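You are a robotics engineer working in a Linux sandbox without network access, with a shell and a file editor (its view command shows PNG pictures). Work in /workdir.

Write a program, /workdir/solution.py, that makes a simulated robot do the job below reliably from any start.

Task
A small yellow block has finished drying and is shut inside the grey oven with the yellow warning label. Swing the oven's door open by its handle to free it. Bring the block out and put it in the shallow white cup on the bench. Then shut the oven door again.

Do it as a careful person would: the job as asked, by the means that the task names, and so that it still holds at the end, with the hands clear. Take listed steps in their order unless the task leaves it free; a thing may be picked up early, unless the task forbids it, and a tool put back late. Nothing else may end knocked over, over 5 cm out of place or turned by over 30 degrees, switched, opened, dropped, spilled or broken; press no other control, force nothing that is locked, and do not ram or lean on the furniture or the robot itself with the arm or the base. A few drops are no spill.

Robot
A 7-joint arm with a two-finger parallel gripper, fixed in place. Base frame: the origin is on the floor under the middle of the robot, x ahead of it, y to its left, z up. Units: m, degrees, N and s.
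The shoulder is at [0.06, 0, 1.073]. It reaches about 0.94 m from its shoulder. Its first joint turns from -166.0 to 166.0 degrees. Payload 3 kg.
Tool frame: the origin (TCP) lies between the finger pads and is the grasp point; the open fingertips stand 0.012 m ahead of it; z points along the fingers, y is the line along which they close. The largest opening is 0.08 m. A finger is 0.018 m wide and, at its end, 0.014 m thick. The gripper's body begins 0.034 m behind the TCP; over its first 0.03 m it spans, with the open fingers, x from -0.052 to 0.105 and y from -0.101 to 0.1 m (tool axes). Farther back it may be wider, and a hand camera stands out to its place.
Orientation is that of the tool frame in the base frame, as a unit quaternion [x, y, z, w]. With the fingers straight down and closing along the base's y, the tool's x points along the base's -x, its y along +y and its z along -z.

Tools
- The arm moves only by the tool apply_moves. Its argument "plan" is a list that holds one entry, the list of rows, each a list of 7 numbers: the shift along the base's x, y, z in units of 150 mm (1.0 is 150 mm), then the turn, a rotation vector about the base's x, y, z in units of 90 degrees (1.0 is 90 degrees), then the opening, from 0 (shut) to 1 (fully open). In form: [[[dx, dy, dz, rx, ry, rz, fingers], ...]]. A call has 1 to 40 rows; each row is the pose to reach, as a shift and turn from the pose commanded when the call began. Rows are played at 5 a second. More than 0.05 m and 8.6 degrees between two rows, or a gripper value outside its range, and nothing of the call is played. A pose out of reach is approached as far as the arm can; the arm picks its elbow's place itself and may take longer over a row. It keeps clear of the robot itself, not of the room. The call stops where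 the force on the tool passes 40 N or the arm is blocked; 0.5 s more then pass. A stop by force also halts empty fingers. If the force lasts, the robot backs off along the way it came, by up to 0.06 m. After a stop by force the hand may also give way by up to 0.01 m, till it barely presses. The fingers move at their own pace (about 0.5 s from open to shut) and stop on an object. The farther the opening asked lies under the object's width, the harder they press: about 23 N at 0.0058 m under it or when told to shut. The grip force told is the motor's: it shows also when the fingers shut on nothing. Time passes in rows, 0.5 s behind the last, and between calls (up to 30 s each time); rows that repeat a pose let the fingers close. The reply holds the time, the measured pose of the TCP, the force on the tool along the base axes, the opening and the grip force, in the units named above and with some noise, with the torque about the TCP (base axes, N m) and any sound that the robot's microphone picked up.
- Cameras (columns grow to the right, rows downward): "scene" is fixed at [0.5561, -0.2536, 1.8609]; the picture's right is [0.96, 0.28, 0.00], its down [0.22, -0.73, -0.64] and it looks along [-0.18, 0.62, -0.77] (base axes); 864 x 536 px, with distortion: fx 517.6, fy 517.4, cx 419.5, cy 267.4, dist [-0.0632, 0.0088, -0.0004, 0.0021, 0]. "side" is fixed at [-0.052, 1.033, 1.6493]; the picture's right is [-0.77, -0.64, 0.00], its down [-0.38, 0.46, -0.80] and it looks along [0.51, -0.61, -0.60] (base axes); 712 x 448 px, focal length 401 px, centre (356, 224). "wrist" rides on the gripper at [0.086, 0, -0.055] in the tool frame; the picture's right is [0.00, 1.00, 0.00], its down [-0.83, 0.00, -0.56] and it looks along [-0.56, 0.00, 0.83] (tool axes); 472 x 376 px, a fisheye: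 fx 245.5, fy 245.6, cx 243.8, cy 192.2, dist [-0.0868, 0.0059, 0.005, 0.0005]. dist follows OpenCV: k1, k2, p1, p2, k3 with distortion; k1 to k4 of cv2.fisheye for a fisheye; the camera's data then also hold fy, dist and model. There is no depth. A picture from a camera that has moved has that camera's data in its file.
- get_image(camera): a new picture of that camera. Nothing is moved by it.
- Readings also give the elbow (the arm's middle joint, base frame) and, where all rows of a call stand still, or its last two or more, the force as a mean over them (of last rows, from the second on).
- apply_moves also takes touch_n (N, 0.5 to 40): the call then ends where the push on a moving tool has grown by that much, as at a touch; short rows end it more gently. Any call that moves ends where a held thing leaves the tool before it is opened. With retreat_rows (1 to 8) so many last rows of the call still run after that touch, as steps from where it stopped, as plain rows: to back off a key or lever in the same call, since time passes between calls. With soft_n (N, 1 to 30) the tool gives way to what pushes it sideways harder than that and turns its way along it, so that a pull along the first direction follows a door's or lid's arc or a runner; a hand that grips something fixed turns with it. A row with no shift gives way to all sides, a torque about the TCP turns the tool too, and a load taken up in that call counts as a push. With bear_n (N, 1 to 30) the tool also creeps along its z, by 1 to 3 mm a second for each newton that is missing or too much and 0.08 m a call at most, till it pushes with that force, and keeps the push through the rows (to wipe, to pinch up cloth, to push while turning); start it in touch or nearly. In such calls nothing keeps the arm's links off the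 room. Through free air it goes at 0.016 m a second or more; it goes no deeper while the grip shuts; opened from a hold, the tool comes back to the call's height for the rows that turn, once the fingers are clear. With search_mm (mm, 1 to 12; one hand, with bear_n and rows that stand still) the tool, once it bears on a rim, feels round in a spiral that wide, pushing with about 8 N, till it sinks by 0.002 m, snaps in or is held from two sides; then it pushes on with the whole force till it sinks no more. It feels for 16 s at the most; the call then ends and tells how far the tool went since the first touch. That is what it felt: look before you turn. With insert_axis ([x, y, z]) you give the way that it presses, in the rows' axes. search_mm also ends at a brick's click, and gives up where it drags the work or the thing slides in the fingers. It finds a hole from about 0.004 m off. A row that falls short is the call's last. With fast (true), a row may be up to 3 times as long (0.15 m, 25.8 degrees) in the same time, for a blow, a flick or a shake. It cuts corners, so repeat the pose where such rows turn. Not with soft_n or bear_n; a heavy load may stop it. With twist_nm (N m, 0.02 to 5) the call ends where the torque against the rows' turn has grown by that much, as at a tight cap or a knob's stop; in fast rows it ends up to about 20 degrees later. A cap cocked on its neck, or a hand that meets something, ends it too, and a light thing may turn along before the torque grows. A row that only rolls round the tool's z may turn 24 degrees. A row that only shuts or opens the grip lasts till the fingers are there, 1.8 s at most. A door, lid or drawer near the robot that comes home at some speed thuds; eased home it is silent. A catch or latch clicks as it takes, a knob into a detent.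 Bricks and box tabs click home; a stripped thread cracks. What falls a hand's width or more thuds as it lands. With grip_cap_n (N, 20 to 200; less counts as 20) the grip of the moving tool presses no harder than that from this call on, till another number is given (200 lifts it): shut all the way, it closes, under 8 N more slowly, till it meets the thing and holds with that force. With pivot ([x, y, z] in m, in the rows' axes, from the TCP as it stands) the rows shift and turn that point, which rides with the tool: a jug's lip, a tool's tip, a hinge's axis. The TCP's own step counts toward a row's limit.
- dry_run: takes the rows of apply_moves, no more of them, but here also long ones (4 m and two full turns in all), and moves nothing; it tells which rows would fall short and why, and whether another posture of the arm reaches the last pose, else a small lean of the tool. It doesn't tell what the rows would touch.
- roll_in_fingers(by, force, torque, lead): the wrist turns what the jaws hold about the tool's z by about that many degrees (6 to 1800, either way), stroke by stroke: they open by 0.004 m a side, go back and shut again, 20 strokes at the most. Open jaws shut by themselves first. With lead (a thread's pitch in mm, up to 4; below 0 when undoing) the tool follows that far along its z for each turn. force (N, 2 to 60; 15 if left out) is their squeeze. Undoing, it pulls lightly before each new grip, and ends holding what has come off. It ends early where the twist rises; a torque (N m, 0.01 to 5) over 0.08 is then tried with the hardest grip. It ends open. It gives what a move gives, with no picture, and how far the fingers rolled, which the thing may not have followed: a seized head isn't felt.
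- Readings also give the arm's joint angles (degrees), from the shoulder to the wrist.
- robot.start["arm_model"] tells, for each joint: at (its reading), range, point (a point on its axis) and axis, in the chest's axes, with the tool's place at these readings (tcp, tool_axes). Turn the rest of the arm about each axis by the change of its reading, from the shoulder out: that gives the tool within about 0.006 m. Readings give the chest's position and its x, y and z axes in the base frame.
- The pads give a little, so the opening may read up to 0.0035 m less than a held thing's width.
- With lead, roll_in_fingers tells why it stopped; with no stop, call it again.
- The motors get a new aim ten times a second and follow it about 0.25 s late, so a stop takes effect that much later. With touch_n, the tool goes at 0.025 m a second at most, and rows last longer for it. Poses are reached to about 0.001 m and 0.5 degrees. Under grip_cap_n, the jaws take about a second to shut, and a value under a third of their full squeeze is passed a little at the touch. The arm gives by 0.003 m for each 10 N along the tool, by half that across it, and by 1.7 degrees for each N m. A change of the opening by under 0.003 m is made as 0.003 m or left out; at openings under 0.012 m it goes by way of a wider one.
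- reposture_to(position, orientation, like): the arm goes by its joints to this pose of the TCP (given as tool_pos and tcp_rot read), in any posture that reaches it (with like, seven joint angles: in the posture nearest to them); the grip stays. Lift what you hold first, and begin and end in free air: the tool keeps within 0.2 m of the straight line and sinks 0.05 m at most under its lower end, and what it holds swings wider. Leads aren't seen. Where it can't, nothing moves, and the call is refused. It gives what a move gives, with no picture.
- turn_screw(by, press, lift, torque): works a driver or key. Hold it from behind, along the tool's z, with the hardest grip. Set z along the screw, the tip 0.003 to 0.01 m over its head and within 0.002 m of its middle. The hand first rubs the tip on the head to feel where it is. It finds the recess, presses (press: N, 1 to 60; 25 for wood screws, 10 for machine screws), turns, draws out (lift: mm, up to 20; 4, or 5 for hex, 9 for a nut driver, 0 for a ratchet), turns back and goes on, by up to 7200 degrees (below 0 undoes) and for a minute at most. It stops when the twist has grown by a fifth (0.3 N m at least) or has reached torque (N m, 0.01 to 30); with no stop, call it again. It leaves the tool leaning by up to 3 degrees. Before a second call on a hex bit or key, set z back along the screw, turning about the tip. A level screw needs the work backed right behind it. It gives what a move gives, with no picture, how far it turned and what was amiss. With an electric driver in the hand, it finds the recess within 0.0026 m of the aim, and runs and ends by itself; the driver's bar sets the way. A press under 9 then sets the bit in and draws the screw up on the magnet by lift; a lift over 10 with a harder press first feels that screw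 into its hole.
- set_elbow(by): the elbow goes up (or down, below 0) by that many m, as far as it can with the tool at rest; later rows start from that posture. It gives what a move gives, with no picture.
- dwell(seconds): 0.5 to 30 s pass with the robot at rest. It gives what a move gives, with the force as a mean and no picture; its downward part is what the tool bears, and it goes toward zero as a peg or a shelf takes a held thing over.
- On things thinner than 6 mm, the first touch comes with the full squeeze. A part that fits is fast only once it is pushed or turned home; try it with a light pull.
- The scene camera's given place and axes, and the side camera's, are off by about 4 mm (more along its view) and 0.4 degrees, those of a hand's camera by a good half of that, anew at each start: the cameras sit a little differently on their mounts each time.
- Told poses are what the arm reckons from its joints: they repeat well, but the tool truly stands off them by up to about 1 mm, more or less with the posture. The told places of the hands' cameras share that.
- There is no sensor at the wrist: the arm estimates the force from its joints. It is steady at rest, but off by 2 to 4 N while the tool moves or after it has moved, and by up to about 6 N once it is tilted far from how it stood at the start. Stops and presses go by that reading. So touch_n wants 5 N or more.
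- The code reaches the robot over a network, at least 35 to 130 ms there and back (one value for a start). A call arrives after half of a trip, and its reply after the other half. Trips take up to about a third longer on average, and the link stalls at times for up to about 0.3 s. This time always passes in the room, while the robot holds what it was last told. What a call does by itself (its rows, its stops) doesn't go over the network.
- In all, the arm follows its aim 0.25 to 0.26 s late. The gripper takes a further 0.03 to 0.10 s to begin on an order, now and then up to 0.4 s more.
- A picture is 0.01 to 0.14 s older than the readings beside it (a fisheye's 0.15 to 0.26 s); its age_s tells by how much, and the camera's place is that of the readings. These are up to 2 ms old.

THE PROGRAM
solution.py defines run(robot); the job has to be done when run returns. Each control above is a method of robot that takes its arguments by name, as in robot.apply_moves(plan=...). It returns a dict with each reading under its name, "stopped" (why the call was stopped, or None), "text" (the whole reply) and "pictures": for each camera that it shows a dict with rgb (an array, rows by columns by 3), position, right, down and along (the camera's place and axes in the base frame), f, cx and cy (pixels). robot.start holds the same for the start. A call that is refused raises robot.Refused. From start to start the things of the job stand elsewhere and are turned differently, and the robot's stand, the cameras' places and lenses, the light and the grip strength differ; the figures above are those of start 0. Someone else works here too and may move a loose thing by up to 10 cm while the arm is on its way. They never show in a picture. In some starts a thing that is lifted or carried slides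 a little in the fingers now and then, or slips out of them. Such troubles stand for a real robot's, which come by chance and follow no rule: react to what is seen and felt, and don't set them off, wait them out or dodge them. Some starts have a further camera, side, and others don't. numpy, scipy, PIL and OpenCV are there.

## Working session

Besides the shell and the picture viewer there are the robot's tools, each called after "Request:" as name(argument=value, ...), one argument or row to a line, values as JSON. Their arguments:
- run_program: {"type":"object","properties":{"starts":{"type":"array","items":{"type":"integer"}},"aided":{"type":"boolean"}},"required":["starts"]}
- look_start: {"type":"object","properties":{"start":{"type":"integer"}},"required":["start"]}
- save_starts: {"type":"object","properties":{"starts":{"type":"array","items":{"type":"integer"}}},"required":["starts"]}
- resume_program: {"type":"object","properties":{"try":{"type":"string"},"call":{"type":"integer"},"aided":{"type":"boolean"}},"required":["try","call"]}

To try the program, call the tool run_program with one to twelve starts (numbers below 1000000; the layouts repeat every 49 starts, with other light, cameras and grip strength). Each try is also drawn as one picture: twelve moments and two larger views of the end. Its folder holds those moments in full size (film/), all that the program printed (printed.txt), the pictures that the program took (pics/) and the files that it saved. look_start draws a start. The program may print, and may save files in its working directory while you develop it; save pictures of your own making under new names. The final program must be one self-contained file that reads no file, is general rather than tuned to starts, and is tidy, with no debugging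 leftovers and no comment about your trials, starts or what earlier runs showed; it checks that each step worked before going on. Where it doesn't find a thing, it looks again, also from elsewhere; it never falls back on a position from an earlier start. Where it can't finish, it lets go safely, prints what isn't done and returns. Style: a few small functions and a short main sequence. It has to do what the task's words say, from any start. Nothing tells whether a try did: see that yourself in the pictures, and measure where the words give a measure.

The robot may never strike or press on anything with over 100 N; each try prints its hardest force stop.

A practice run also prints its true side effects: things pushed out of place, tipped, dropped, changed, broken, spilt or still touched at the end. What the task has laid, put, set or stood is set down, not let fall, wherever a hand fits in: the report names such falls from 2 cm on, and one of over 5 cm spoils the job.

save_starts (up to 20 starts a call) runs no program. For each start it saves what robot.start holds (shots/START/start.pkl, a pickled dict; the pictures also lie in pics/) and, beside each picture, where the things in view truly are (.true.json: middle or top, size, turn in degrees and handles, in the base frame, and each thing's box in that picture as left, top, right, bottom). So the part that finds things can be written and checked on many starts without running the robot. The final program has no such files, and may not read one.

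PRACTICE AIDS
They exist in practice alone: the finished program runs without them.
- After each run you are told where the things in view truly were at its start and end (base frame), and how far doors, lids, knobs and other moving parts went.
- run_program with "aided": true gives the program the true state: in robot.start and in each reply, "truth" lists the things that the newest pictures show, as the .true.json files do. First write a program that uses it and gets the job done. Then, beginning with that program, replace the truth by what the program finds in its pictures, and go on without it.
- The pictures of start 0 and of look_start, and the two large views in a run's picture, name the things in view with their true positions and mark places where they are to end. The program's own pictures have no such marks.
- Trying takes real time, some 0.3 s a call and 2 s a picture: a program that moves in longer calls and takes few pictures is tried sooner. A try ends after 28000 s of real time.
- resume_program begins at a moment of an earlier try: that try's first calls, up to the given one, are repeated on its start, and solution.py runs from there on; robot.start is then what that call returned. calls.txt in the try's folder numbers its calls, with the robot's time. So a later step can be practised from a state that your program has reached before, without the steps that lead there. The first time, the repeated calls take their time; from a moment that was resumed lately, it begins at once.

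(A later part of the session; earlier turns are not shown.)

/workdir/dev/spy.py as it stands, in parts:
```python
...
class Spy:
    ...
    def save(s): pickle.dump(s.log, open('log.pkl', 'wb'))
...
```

Request:
run_program(
  starts=[445,446,447,448,449,450,451,452,453,454,455,456],
)

```text
start 445: the program ran to its end; ended at 282 s after 147 calls; force stops 0; side effects: none; picture: runs/088_start445/film.png
truly, at the start (base frame, m): drying oven door middle [0.819, 0.152, 1.073], turned to 0.0 degrees (shut 0.0, open 110.0); glue cup top [0.622, 0.335, 0.804], turned 53.0 degrees
truly, at the end (base frame, m): drying oven door middle [0.819, 0.152, 1.073], turned to -0.0 degrees (shut 0.0, open 110.0); glue block middle [0.625, 0.332, 0.816], turned 170.0 degrees; glue cup top [0.622, 0.335, 0.804], turned 53.0 degrees; small made-up carton front flap middle [1.044, 0.19, 1.554], turned to 100.0 degrees (shut 0.0, open 150.0); small made-up carton middle [1.118, 0.19, 1.47], turned -90.0 degrees; drying oven power switch middle [0.823, 0.3, 0.864], turned to -12.0 degrees (shut -12.0, open 12.0)
truly, parts that move: drying oven door turns from 0 (shut) to 110 (open) degrees: 0 at the start, 0 to 105.5 on the way, -0 at the end; small made-up carton front flap turns from 0 (shut) to 150 (open) degrees: 100 at the start, 100 to 100 on the way, 100 at the end; drying oven power switch turns from -12 (shut) to 12 (open) degrees: -12 at the start, -12 to -12 on the way, -12 at the end; sample balance side door slides from 0 (shut) to 108 (open) mm: 0 at the start, 0 to 0 on the way, 0 at the end; sample balance tare button slides from 0 (shut) to 2 (open) mm: -0 at the start, -0 to -0 on the way, -0 at the end; sample clamp lever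 turns from 0 (shut) to 80 (open) degrees: 0 at the start, 0 to 0 on the way, 0 at the end; small made-up carton right flap turns from 0 (shut) to 150 (open) degrees: 100 at the start, 100 to 100 on the way, 100 at the end; drying oven wall switch turns from -12 (shut) to 12 (open) degrees: 12 at the start, 12 to 12 on the way, 12 at the end
Trouble with the block: the block is not where it was
The block lies in the cup and the oven is shut.

start 446: the program ran to its end; ended at 635 s after 289 calls; force stops 0; side effects: none; picture: runs/088_start446/film.png
truly, at the start (base frame, m): drying oven door middle [0.869, 0.202, 1.073], turned to 0.0 degrees (shut 0.0, open 110.0); glue cup top [0.648, 0.496, 0.804], turned -154.0 degrees
truly, at the end (base frame, m): drying oven door middle [0.869, 0.202, 1.073], turned to 0.0 degrees (shut 0.0, open 110.0); glue block middle [0.647, 0.494, 0.816], turned -13.0 degrees; glue cup top [0.648, 0.495, 0.804], turned -155.0 degrees; board sample middle [0.688, -0.133, 0.802], turned -90.0 degrees; board sample middle [0.688, -0.33, 0.802], turned -90.0 degrees; pressure gauge needle middle [0.826, -0.315, 0.875], turned to -0.0 degrees (shut 0.0, open 270.0); pump button middle [0.844, -0.43, 0.895], slid to -0.0 (shut 0.0, open 0.003); board sample middle [0.688, -0.53, 0.802], turned -90.0 degrees; board strength tester power switch middle [0.843, -0.555, 0.894], turned to -12.0 degrees (shut -12.0, open 12.0)
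truly, parts that move: drying oven door turns from 0 (shut) to 110 (open) degrees: 0 at the start, 0 to 104.8 on the way, 0 at the end; small made-up carton front flap turns from 0 (shut) to 150 (open) degrees: 100 at the start, 100 to 100 on the way, 100 at the end; drying oven power switch turns from -12 (shut) to 12 (open) degrees: -12 at the start, -12 to -12 on the way, -12 at the end; sample balance side door slides from 0 (shut) to 108 (open) mm: 0 at the start, 0 to 0 on the way, 0 at the end; sample balance tare button slides from 0 (shut) to 2 (open) mm: -0 at the start, -0 to -0 on the way, -0 at the end; pressure gauge needle turns from 0 (shut) to 270 (open) degrees: -0 at the start, -0 to -0 on the way, -0 at the end; pump button slides from 0 (shut) to 3 (open) mm: -0 at the start, -0 to -0 on the way, -0 at the end; sample clamp lever turns from 0 (shut) to 80 (open) degrees: 0 at the start, 0 to 0 on the way, 0 at the end
The block lies in the cup and the oven is shut.

start 447: the program ran to its end; ended at 278 s after 146 calls; force stops 0; side effects: none; picture: runs/088_start447/film.png
truly, at the start (base frame, m): drying oven door middle [0.33, 0.687, 1.073], turned to 0.0 degrees (shut 0.0, open 110.0); glue cup top [-0.004, 0.751, 0.804], turned 155.0 degrees
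truly, at the end (base frame, m): drying oven door middle [0.33, 0.687, 1.073], turned to -0.0 degrees (shut 0.0, open 110.0); glue block middle [-0.005, 0.75, 0.816], turned -13.0 degrees; glue cup top [-0.005, 0.751, 0.804], turned 155.0 degrees; small made-up carton front flap middle [0.462, 0.873, 1.554], turned to 100.0 degrees (shut 0.0, open 150.0); small made-up carton middle [0.515, 0.925, 1.47], turned -45.0 degrees; drying oven power switch middle [0.228, 0.794, 0.864], turned to -12.0 degrees (shut -12.0, open 12.0)
truly, parts that move: drying oven door turns from 0 (shut) to 110 (open) degrees: 0 at the start, 0 to 104.4 on the way, -0 at the end; drying oven power switch turns from -12 (shut) to 12 (open) degrees: -12 at the start, -12 to -12 on the way, -12 at the end; small made-up carton front flap turns from 0 (shut) to 150 (open) degrees: 100 at the start, 100 to 100 on the way, 100 at the end; sample balance side door slides from 0 (shut) to 108 (open) mm: 0 at the start, 0 to 0 on the way, 0 at the end; sample balance tare button slides from 0 (shut) to 2 (open) mm: -0 at the start, -0 to -0 on the way, -0 at the end; small made-up carton left flap turns from 0 (shut) to 150 (open) degrees: 100 at the start, 100 to 100 on the way, 100 at the end; sample clamp lever turns from 0 (shut) to 80 (open) degrees: 0 at the start, 0 to 0 on the way, 0 at the end
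Trouble with the block: the block is not where it was
The block lies in the cup and the oven is shut.

start 448: the program ran to its end; ended at 235 s after 124 calls; force stops 0; side effects: none; picture: runs/088_start448/film.png
truly, at the start (base frame, m): drying oven door middle [0.683, 0.404, 1.073], turned to 0.0 degrees (shut 0.0, open 110.0); glue cup top [0.37, 0.421, 0.804], turned -44.0 degrees
truly, at the end (base frame, m): drying oven door middle [0.683, 0.404, 1.073], turned to 0.0 degrees (shut 0.0, open 110.0); glue block middle [0.377, 0.423, 0.816], turned 7.0 degrees; glue cup top [0.37, 0.421, 0.804], turned -44.0 degrees; small made-up carton front flap middle [0.816, 0.59, 1.554], turned to 100.0 degrees (shut 0.0, open 150.0); small made-up carton middle [0.868, 0.642, 1.47], turned -45.0 degrees; drying oven power switch middle [0.582, 0.511, 0.864], turned to -12.0 degrees (shut -12.0, open 12.0)
truly, parts that move: drying oven door turns from 0 (shut) to 110 (open) degrees: 0 at the start, 0 to 91.6 on the way, 0 at the end; small made-up carton front flap turns from 0 (shut) to 150 (open) degrees: 100 at the start, 100 to 100 on the way, 100 at the end; drying oven power switch turns from -12 (shut) to 12 (open) degrees: -12 at the start, -12 to -12 on the way, -12 at the end; small made-up carton right flap turns from 0 (shut) to 150 (open) degrees: 100 at the start, 100 to 100 on the way, 100 at the end; sample balance side door slides from 0 (shut) to 108 (open) mm: 0 at the start, 0 to 0 on the way, 0 at the end; sample balance tare button slides from 0 (shut) to 2 (open) mm: -0 at the start, -0 to -0 on the way, -0 at the end; drying oven wall switch turns from -12 (shut) to 12 (open) degrees: 12 at the start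, 12 to 12 on the way, 12 at the end; pressure gauge needle turns from 0 (shut) to 270 (open) degrees: -0 at the start, -0 to -0 on the way, -0 at the end
The block lies in the cup and the oven is shut.

start 449: the program ran to its end; ended at 239 s after 128 calls; force stops 0; side effects: none; picture: runs/088_start449/film.png
truly, at the start (base frame, m): drying oven door middle [0.619, -0.048, 1.073], turned to 0.0 degrees (shut 0.0, open 110.0); glue cup top [0.56, 0.231, 0.804], turned 0.0 degrees
truly, at the end (base frame, m): drying oven door middle [0.619, -0.048, 1.073], turned to -0.0 degrees (shut 0.0, open 110.0); glue block middle [0.561, 0.23, 0.816], turned 131.0 degrees; glue cup top [0.56, 0.231, 0.804], turned 0.0 degrees; small made-up carton front flap middle [0.844, -0.01, 1.554], turned to 100.0 degrees (shut 0.0, open 150.0); small made-up carton middle [0.918, -0.01, 1.47], turned -90.0 degrees; drying oven power switch middle [0.623, 0.1, 0.864], turned to -12.0 degrees (shut -12.0, open 12.0)
truly, parts that move: drying oven door turns from 0 (shut) to 110 (open) degrees: 0 at the start, 0 to 105 on the way, -0 at the end; small made-up carton front flap turns from 0 (shut) to 150 (open) degrees: 100 at the start, 100 to 100 on the way, 100 at the end; small made-up carton left flap turns from 0 (shut) to 150 (open) degrees: 100 at the start, 100 to 100 on the way, 100 at the end; drying oven power switch turns from -12 (shut) to 12 (open) degrees: -12 at the start, -12 to -12 on the way, -12 at the end; small made-up carton right flap turns from 0 (shut) to 150 (open) degrees: 100 at the start, 100 to 100 on the way, 100 at the end; sample balance side door slides from 0 (shut) to 108 (open) mm: 0 at the start, 0 to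 0 on the way, 0 at the end; sample balance tare button slides from 0 (shut) to 2 (open) mm: -0 at the start, -0 to -0 on the way, -0 at the end; sample clamp lever turns from 0 (shut) to 80 (open) degrees: 0 at the start, 0 to 0 on the way, 0 at the end
The block lies in the cup and the oven is shut.

start 450: the program ran to its end; ended at 244 s after 127 calls; force stops 0; side effects: none; picture: runs/088_start450/film.png
truly, at the start (base frame, m): drying oven door middle [0.613, 0.262, 1.073], turned to 0.0 degrees (shut 0.0, open 110.0); glue cup top [0.288, 0.482, 0.804], turned 50.0 degrees; small made-up carton front flap middle [0.745, 0.448, 1.554], turned to 100.0 degrees (shut 0.0, open 150.0); small made-up carton middle [0.798, 0.501, 1.47], turned -45.0 degrees; drying oven power switch middle [0.511, 0.37, 0.864], turned to -12.0 degrees (shut -12.0, open 12.0)
truly, at the end (base frame, m): drying oven door middle [0.613, 0.262, 1.073], turned to -0.0 degrees (shut 0.0, open 110.0); glue block middle [0.285, 0.485, 0.816], turned -47.0 degrees; glue cup top [0.288, 0.482, 0.804], turned 50.0 degrees; small made-up carton front flap middle [0.745, 0.448, 1.554], turned to 100.0 degrees (shut 0.0, open 150.0); small made-up carton middle [0.798, 0.501, 1.47], turned -45.0 degrees; drying oven power switch middle [0.511, 0.37, 0.864], turned to -12.0 degrees (shut -12.0, open 12.0)
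truly, parts that move: drying oven door turns from 0 (shut) to 110 (open) degrees: 0 at the start, 0 to 92.6 on the way, -0 at the end; small made-up carton front flap turns from 0 (shut) to 150 (open) degrees: 100 at the start, 100 to 100 on the way, 100 at the end; drying oven power switch turns from -12 (shut) to 12 (open) degrees: -12 at the start, -12 to -12 on the way, -12 at the end; small made-up carton left flap turns from 0 (shut) to 150 (open) degrees: 100 at the start, 100 to 100 on the way, 100 at the end; small made-up carton right flap turns from 0 (shut) to 150 (open) degrees: 100 at the start, 100 to 100 on the way, 100 at the end; sample balance side door slides from 0 (shut) to 108 (open) mm: 0 at the start, 0 to 0 on the way, 0 at the end; sample balance tare button slides from 0 (shut) to 2 (open) mm: -0 at the start, -0 to -0 on the way, -0 at the end
The block lies in the cup and the oven is shut.

start 451: the program ran to its end; ended at 253 s after 131 calls; force stops 0; side effects: none; picture: runs/088_start451/film.png
truly, at the start (base frame, m): drying oven door middle [0.669, -0.098, 1.073], turned to 0.0 degrees (shut 0.0, open 110.0); glue cup top [0.454, 0.104, 0.804], turned -33.0 degrees; small made-up carton front flap middle [0.894, -0.06, 1.554], turned to 100.0 degrees (shut 0.0, open 150.0)
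truly, at the end (base frame, m): drying oven door middle [0.669, -0.098, 1.073], turned to -0.0 degrees (shut 0.0, open 110.0); glue block middle [0.456, 0.1, 0.816], turned -72.0 degrees; glue cup top [0.454, 0.104, 0.804], turned -33.0 degrees; small made-up carton front flap middle [0.894, -0.06, 1.554], turned to 100.0 degrees (shut 0.0, open 150.0); small made-up carton middle [0.968, -0.06, 1.47], turned -90.0 degrees; drying oven power switch middle [0.673, 0.05, 0.864], turned to -12.0 degrees (shut -12.0, open 12.0)
truly, parts that move: drying oven door turns from 0 (shut) to 110 (open) degrees: 0 at the start, 0 to 104.3 on the way, -0 at the end; small made-up carton front flap turns from 0 (shut) to 150 (open) degrees: 100 at the start, 100 to 100 on the way, 100 at the end; drying oven power switch turns from -12 (shut) to 12 (open) degrees: -12 at the start, -12 to -12 on the way, -12 at the end; small made-up carton left flap turns from 0 (shut) to 150 (open) degrees: 100 at the start, 100 to 100 on the way, 100 at the end; sample balance side door slides from 0 (shut) to 108 (open) mm: 0 at the start, 0 to 0 on the way, 0 at the end; sample balance tare button slides from 0 (shut) to 2 (open) mm: -0 at the start, -0 to -0 on the way, -0 at the end
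The block lies in the cup and the oven is shut.

start 452: the program ran to its end; ended at 638 s after 288 calls; force stops 0; side effects: none; picture: runs/088_start452/film.png
truly, at the start (base frame, m): drying oven door middle [0.869, 0.202, 1.073], turned to 0.0 degrees (shut 0.0, open 110.0); glue cup top [0.74, 0.425, 0.804], turned -79.0 degrees
truly, at the end (base frame, m): drying oven door middle [0.869, 0.202, 1.073], turned to -0.0 degrees (shut 0.0, open 110.0); glue block middle [0.742, 0.423, 0.816], turned 102.0 degrees; glue cup top [0.74, 0.424, 0.804], turned -79.0 degrees; board sample middle [0.691, -0.132, 0.802], turned -90.0 degrees; board sample middle [0.688, -0.33, 0.802], turned -90.0 degrees; pressure gauge needle middle [0.826, -0.315, 0.875], turned to -0.0 degrees (shut 0.0, open 270.0); pump button middle [0.844, -0.43, 0.895], slid to -0.0 (shut 0.0, open 0.003); gauge zero button middle [0.844, -0.49, 0.895], slid to -0.0 (shut 0.0, open 0.003); board sample middle [0.688, -0.53, 0.802], turned -90.0 degrees
truly, parts that move: drying oven door turns from 0 (shut) to 110 (open) degrees: 0 at the start, 0 to 104.7 on the way, -0 at the end; drying oven power switch turns from -12 (shut) to 12 (open) degrees: -12 at the start, -12 to -12 on the way, -12 at the end; sample balance side door slides from 0 (shut) to 108 (open) mm: 0 at the start, 0 to 0 on the way, 0 at the end; sample balance tare button slides from 0 (shut) to 2 (open) mm: -0 at the start, -0 to -0 on the way, -0 at the end; pressure gauge needle turns from 0 (shut) to 270 (open) degrees: -0 at the start, -0 to -0 on the way, -0 at the end; pump button slides from 0 (shut) to 3 (open) mm: -0 at the start, -0 to -0 on the way, -0 at the end; sample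 clamp lever turns from 0 (shut) to 80 (open) degrees: 0 at the start, 0 to 0 on the way, 0 at the end; sample clamp ring slides from 0 (shut) to 42 (open) mm: 0 at the start, 0 to 0 on the way, 0 at the end
The block lies in the cup and the oven is shut.

start 453: the program ran to its end; ended at 1019 s after 477 calls; force stops 0; side effects: none; picture: runs/088_start453/film.png
truly, at the start (base frame, m): drying oven door middle [0.819, 0.152, 1.073], turned to 0.0 degrees (shut 0.0, open 110.0); glue cup top [0.63, 0.514, 0.804], turned -11.0 degrees
truly, at the end (base frame, m): drying oven door middle [0.819, 0.152, 1.073], turned to -0.0 degrees (shut 0.0, open 110.0); glue block middle [0.63, 0.514, 0.816], turned -175.0 degrees; glue cup top [0.63, 0.514, 0.804], turned -11.0 degrees; board sample middle [0.64, -0.181, 0.802], turned -90.0 degrees; board sample middle [0.638, -0.38, 0.802], turned -90.0 degrees; pressure gauge needle middle [0.776, -0.365, 0.875], turned to -0.0 degrees (shut 0.0, open 270.0); pump button middle [0.794, -0.48, 0.895], slid to -0.0 (shut 0.0, open 0.003); gauge zero button middle [0.794, -0.54, 0.895], slid to -0.0 (shut 0.0, open 0.003); board sample middle [0.638, -0.58, 0.802], turned -90.0 degrees
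truly, parts that move: drying oven door turns from 0 (shut) to 110 (open) degrees: 0 at the start, 0 to 104.8 on the way, -0 at the end; small made-up carton front flap turns from 0 (shut) to 150 (open) degrees: 100 at the start, 100 to 100 on the way, 100 at the end; drying oven power switch turns from -12 (shut) to 12 (open) degrees: -12 at the start, -12 to -12 on the way, -12 at the end; sample balance side door slides from 0 (shut) to 108 (open) mm: 0 at the start, 0 to 0 on the way, 0 at the end; sample balance tare button slides from 0 (shut) to 2 (open) mm: -0 at the start, -0 to -0 on the way, -0 at the end; sample clamp lever turns from 0 (shut) to 80 (open) degrees: 0 at the start, 0 to 0 on the way, 0 at the end; pump button slides from 0 (shut) to 3 (open) mm: -0 at the start, -0 to -0 on the way, -0 at the end; gauge zero button slides from 0 (shut) to 3 (open) mm: -0 at the start, -0 to -0 on the way, -0 at the end
Trouble with the block: the arm was stopped on its way: the held thing left the tool; the commanded pose is now the measured one
Trouble with the block: the arm was stopped on its way: stopped in row 7: the held thing left the tool; the commanded pose is now the measured one
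The block has slipped from the fingers.
Trouble with the block: the block is not where it was
The block lies in the cup and the oven is shut.

start 454: the program ran to its end; ended at 258 s after 130 calls; force stops 0; side effects: none; picture: runs/088_start454/film.png
truly, at the start (base frame, m): drying oven door middle [0.819, 0.102, 1.073], turned to 0.0 degrees (shut 0.0, open 110.0); glue cup top [0.605, 0.444, 0.804], turned 143.0 degrees
truly, at the end (base frame, m): drying oven door middle [0.819, 0.102, 1.073], turned to -0.0 degrees (shut 0.0, open 110.0); glue block middle [0.601, 0.442, 0.816], turned -137.0 degrees; glue cup top [0.605, 0.444, 0.804], turned 143.0 degrees; small made-up carton front flap middle [1.044, 0.14, 1.554], turned to 100.0 degrees (shut 0.0, open 150.0); small made-up carton middle [1.118, 0.14, 1.47], turned -90.0 degrees
truly, parts that move: drying oven door turns from 0 (shut) to 110 (open) degrees: 0 at the start, 0 to 104.6 on the way, -0 at the end; small made-up carton front flap turns from 0 (shut) to 150 (open) degrees: 100 at the start, 100 to 100 on the way, 100 at the end; drying oven power switch turns from -12 (shut) to 12 (open) degrees: -12 at the start, -12 to -12 on the way, -12 at the end; sample balance side door slides from 0 (shut) to 108 (open) mm: 0 at the start, 0 to 0 on the way, 0 at the end; sample balance tare button slides from 0 (shut) to 2 (open) mm: -0 at the start, -0 to -0 on the way, -0 at the end; small made-up carton right flap turns from 0 (shut) to 150 (open) degrees: 100 at the start, 100 to 100 on the way, 100 at the end; small made-up carton left flap turns from 0 (shut) to 150 (open) degrees: 100 at the start, 100 to 100 on the way, 100 at the end
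Trouble with the block: the arm was stopped on its way: stopped in row 11: the held thing left the tool; the commanded pose is now the measured one
The block has slipped from the fingers.
The block lies in the cup and the oven is shut.

start 455: the program ran to its end; ended at 322 s after 171 calls; force stops 0; side effects: none; picture: runs/088_start455/film.png
truly, at the start (base frame, m): drying oven door middle [0.613, 0.262, 1.073], turned to 0.0 degrees (shut 0.0, open 110.0); glue cup top [0.013, 0.559, 0.804], turned -60.0 degrees
truly, at the end (base frame, m): drying oven door middle [0.613, 0.262, 1.073], turned to -0.0 degrees (shut 0.0, open 110.0); glue block middle [0.013, 0.556, 0.816], turned -16.0 degrees; glue cup top [0.013, 0.559, 0.804], turned -60.0 degrees; small made-up carton front flap middle [0.745, 0.448, 1.554], turned to 100.0 degrees (shut 0.0, open 150.0); small made-up carton middle [0.798, 0.501, 1.47], turned -45.0 degrees; drying oven power switch middle [0.511, 0.37, 0.864], turned to -12.0 degrees (shut -12.0, open 12.0)
truly, parts that move: drying oven door turns from 0 (shut) to 110 (open) degrees: 0 at the start, 0 to 94.2 on the way, -0 at the end; small made-up carton front flap turns from 0 (shut) to 150 (open) degrees: 100 at the start, 100 to 100 on the way, 100 at the end; drying oven power switch turns from -12 (shut) to 12 (open) degrees: -12 at the start, -12 to -12 on the way, -12 at the end; small made-up carton left flap turns from 0 (shut) to 150 (open) degrees: 100 at the start, 100 to 100 on the way, 100 at the end; sample balance side door slides from 0 (shut) to 108 (open) mm: 0 at the start, 0 to 0 on the way, 0 at the end; sample balance tare button slides from 0 (shut) to 2 (open) mm: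 -0 at the start, -0 to -0 on the way, -0 at the end; meter switch turns from -12 (shut) to 12 (open) degrees: -12 at the start, -12 to -12 on the way, -12 at the end
Trouble with the block: the arm was stopped on its way: stopped in row 4: the held thing left the tool; the commanded pose is now the measured one
The block has slipped from the fingers.
Trouble with the block: the arm was stopped on its way: the held thing left the tool; the commanded pose is now the measured one
The block has slipped from the fingers.
Trouble with the block: the arm was stopped on its way: stopped in row 7: the held thing left the tool; the commanded pose is now the measured one
The block has slipped from the fingers.
The block lies in the cup and the oven is shut.

start 456: the program ran to its end; ended at 268 s after 134 calls; force stops 0; side effects: none; picture: runs/088_start456/film.png
truly, at the start (base frame, m): drying oven door middle [0.769, 0.152, 1.073], turned to 0.0 degrees (shut 0.0, open 110.0); glue cup top [0.567, 0.446, 0.804], turned -115.0 degrees
truly, at the end (base frame, m): drying oven door middle [0.769, 0.152, 1.073], turned to -0.0 degrees (shut 0.0, open 110.0); glue block middle [0.568, 0.448, 0.816], turned -19.0 degrees; glue cup top [0.567, 0.446, 0.804], turned -115.0 degrees; small made-up carton front flap middle [0.994, 0.19, 1.554], turned to 100.0 degrees (shut 0.0, open 150.0); small made-up carton middle [1.068, 0.19, 1.47], turned -90.0 degrees; drying oven power switch middle [0.773, 0.3, 0.864], turned to -12.0 degrees (shut -12.0, open 12.0)
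truly, parts that move: drying oven door turns from 0 (shut) to 110 (open) degrees: 0 at the start, 0 to 104.6 on the way, -0 at the end; small made-up carton front flap turns from 0 (shut) to 150 (open) degrees: 100 at the start, 100 to 100 on the way, 100 at the end; drying oven power switch turns from -12 (shut) to 12 (open) degrees: -12 at the start, -12 to -12 on the way, -12 at the end; sample balance side door slides from 0 (shut) to 108 (open) mm: 0 at the start, 0 to 0 on the way, 0 at the end; sample balance tare button slides from 0 (shut) to 2 (open) mm: -0 at the start, -0 to -0 on the way, -0 at the end; sample clamp lever turns from 0 (shut) to 80 (open) degrees: 0 at the start, 0 to 0 on the way, 0 at the end; small made-up carton right flap turns from 0 (shut) to 150 (open) degrees: 100 at the start, 100 to 100 on the way, 100 at the end; drying oven wall switch turns from -12 (shut) to 12 (open) degrees: 12 at the start, 12 to 12 on the way, 12 at the end
The block lies in the cup and the oven is shut.
```

View /workdir/runs/088_start453/film.png

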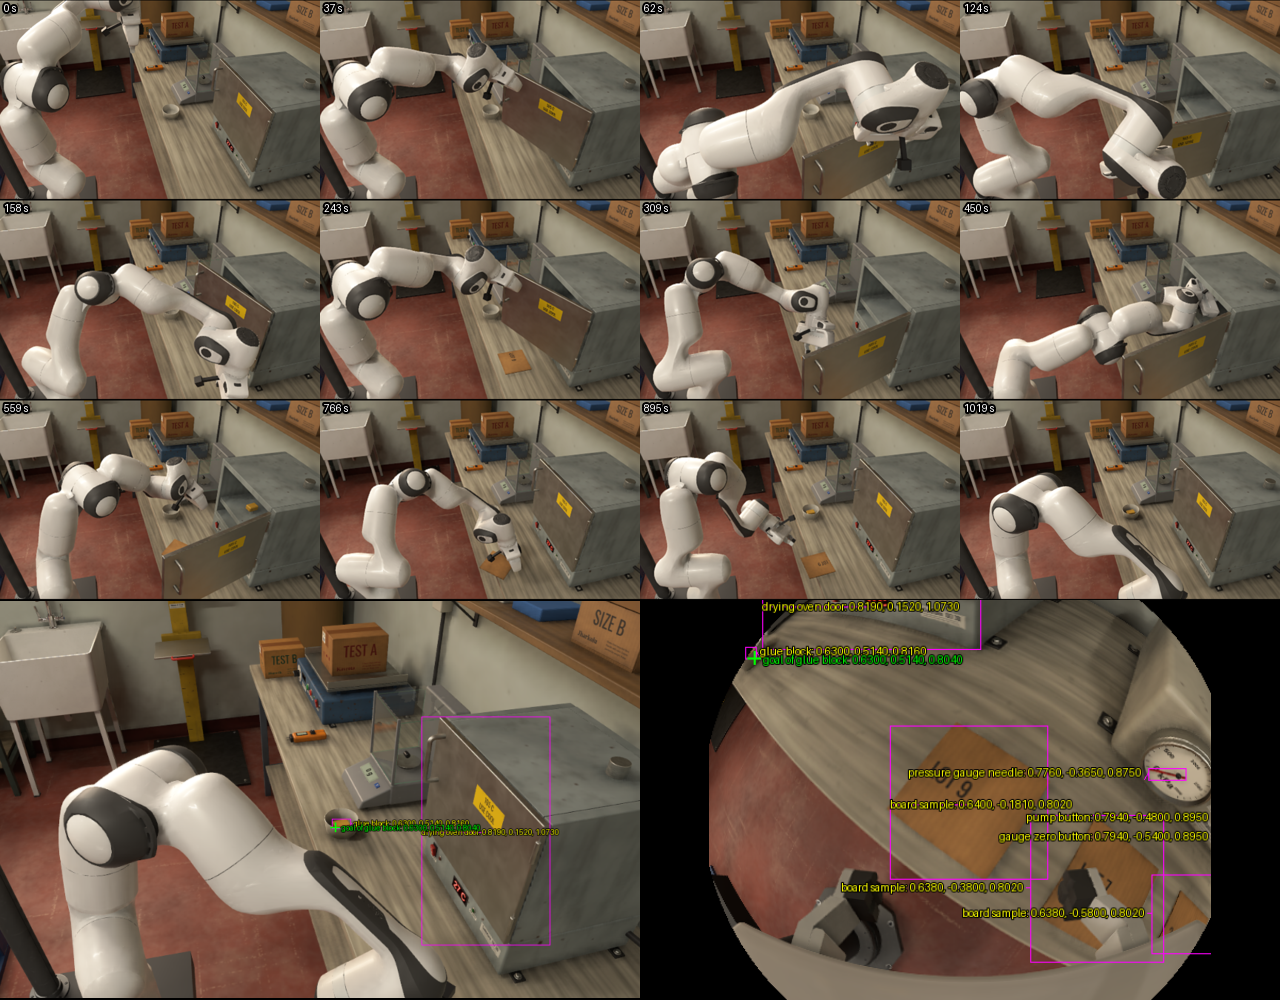

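View /workdir/runs/088_start455/film.png

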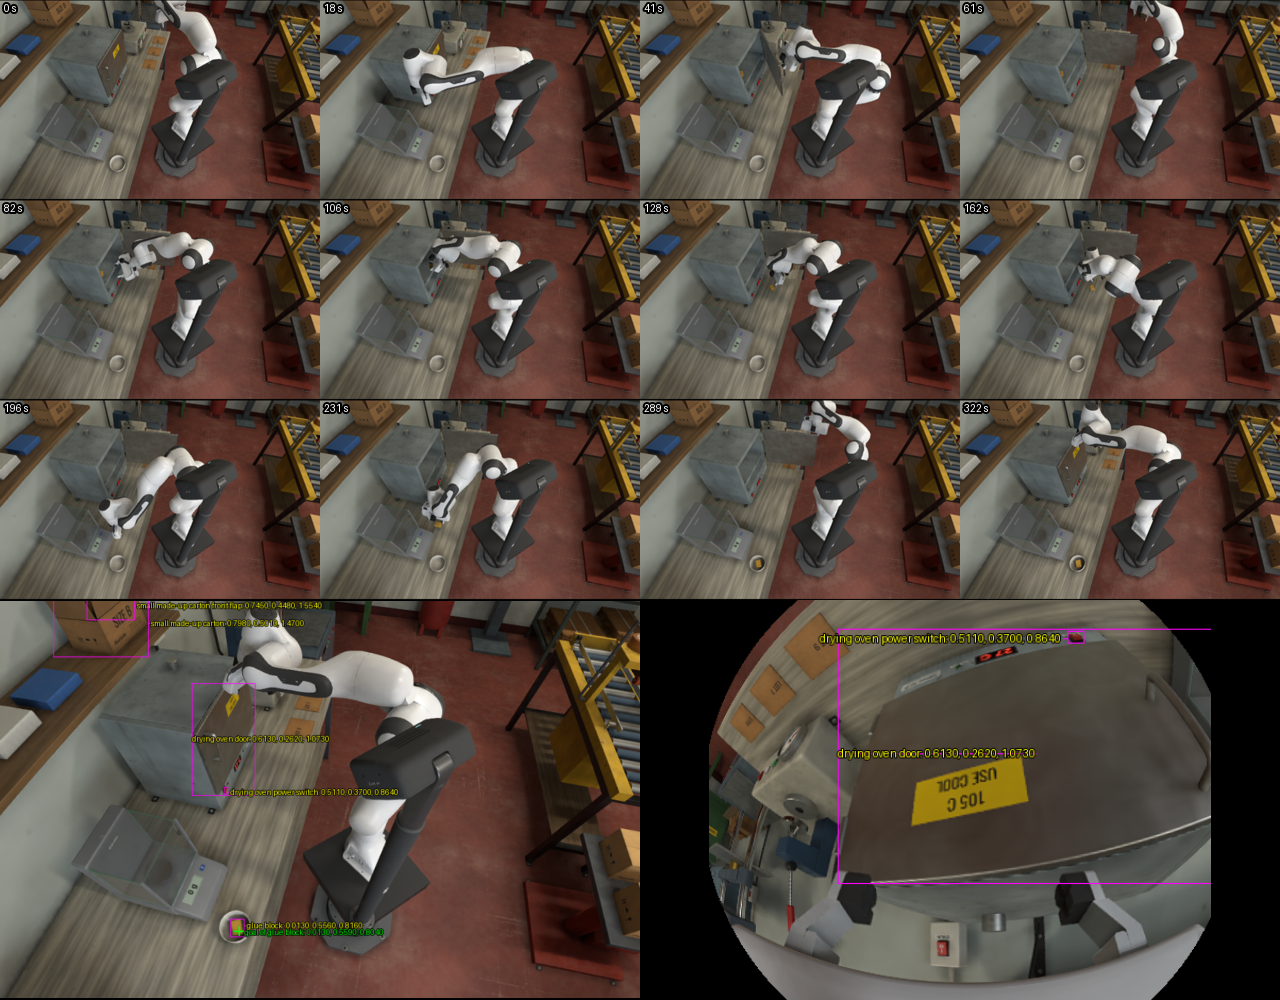

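```bash
cd /workdir && cmp solution.py runs/088_start456/solution.py && echo "same as tested"; grep -nE "open\(|pickle|truth|trace|TODO|debug|\bstarts?\b.*[0-9]{2,}|practice|trial" solution.py; grep -n "print(" solution.py; grep -n "^import\|^from" solution.py; python - <<'E'
from PIL import Image, ImageDraw
import glob
fs=sorted(glob.glob('runs/088_start453/pics/*wrist.png'))
print(len(fs))
fs=fs[18:58]
o=Image.new('RGB',(8*200,5*160))
for i,f in enumerate(fs):
    m=Image.open(f).convert('RGB').resize((200,160)); ImageDraw.Draw(m).text((3,3),f.split('/')[-1][:3]); o.paste(m,((i%8)*200,(i//8)*160))
o.save('dev/t.png')
E
```

```text
same as tested
355:        starts = model.reach(rows[:, :7], paths[:, 0], 12)
356:        detour = np.linalg.norm(starts - joints, axis=1) / 400
357:        leaning_back = (np.minimum(starts[:, 1] + 35, 0) / 30) ** 2
358:        dislike = dislike + sum(20 * (np.abs(starts - posture).max(1) < 25) for posture in shunned)
539:    spots = np.array([top, top, top, start, start, end, end]) + columns(0, 0, [0.07, 0.004, 0.01, 0.01, 0, 0, 0.07])
1132:        start = top - unit(way) * (placed(CARD, [0, 0, card.yaw])[:, axis].max() + 0.015)
1414:        start, end = model.cup - 0.07 * forward + below_rim, home - 0.05 * forward + below_rim
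1089:            print("Trouble with the door:", trouble)
1388:                print("The block has slipped from the fingers.")
1398:            print("Trouble with the block:", trouble)
1457:            print("Trouble with the cardboard sample:", trouble)
1469:        print("The block is still in the fingers:", trouble)
1479:            print(f"Not done: {', '.join(name for name, _ in steps[number:])} ({trouble}).")
1488:        print("The block lies in the cup and the oven is shut.")
8:import itertools
9:from collections import namedtuple
10:from contextlib import contextmanager
12:import cv2
13:import numpy as np
14:from scipy.optimize import least_squares
15:from scipy.spatial.transform import Rotation
40
```

View /workdir/dev/t.png

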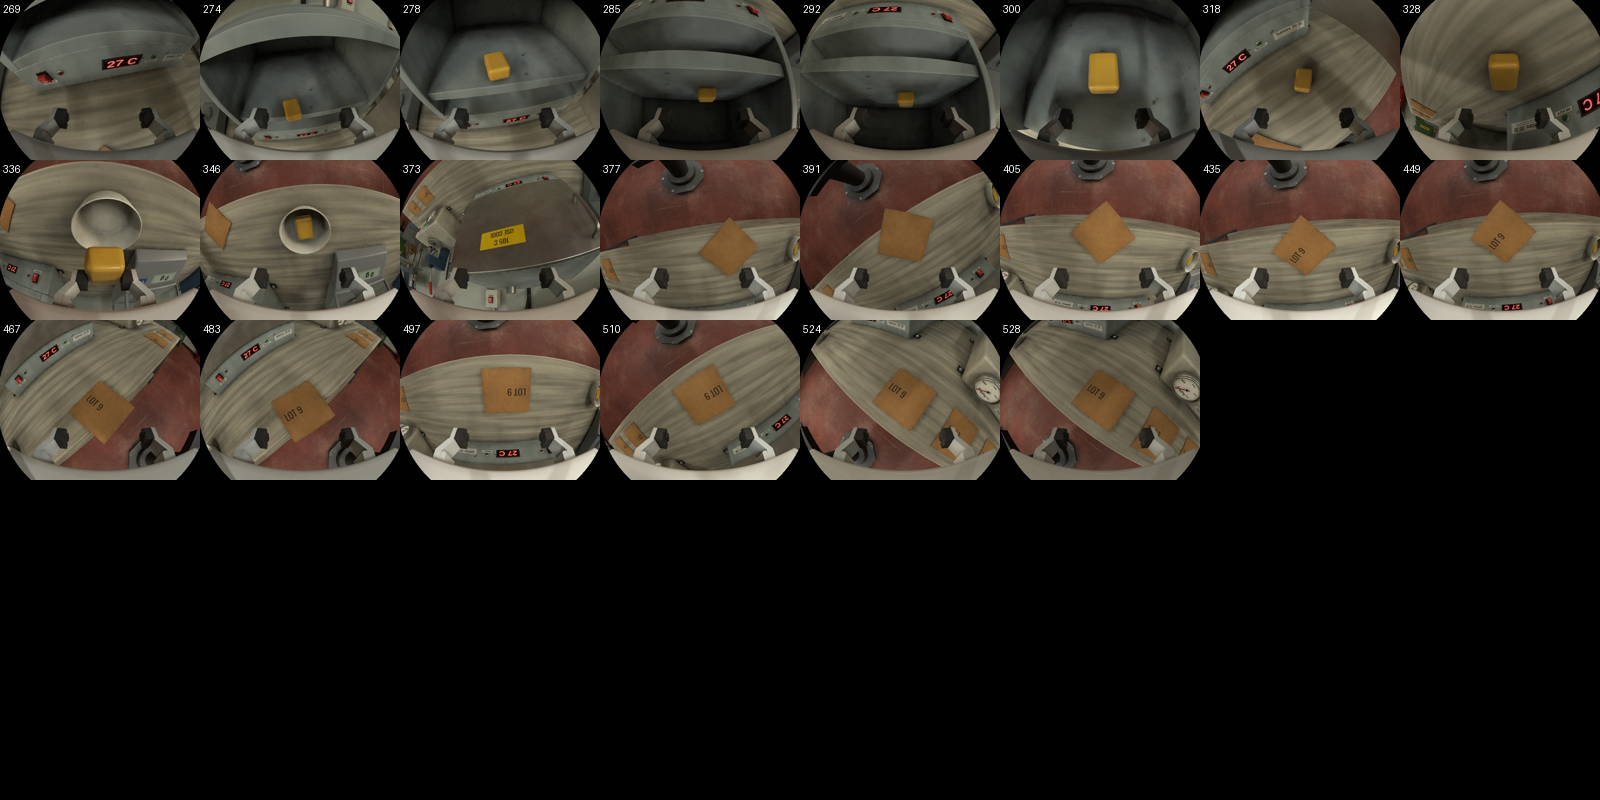

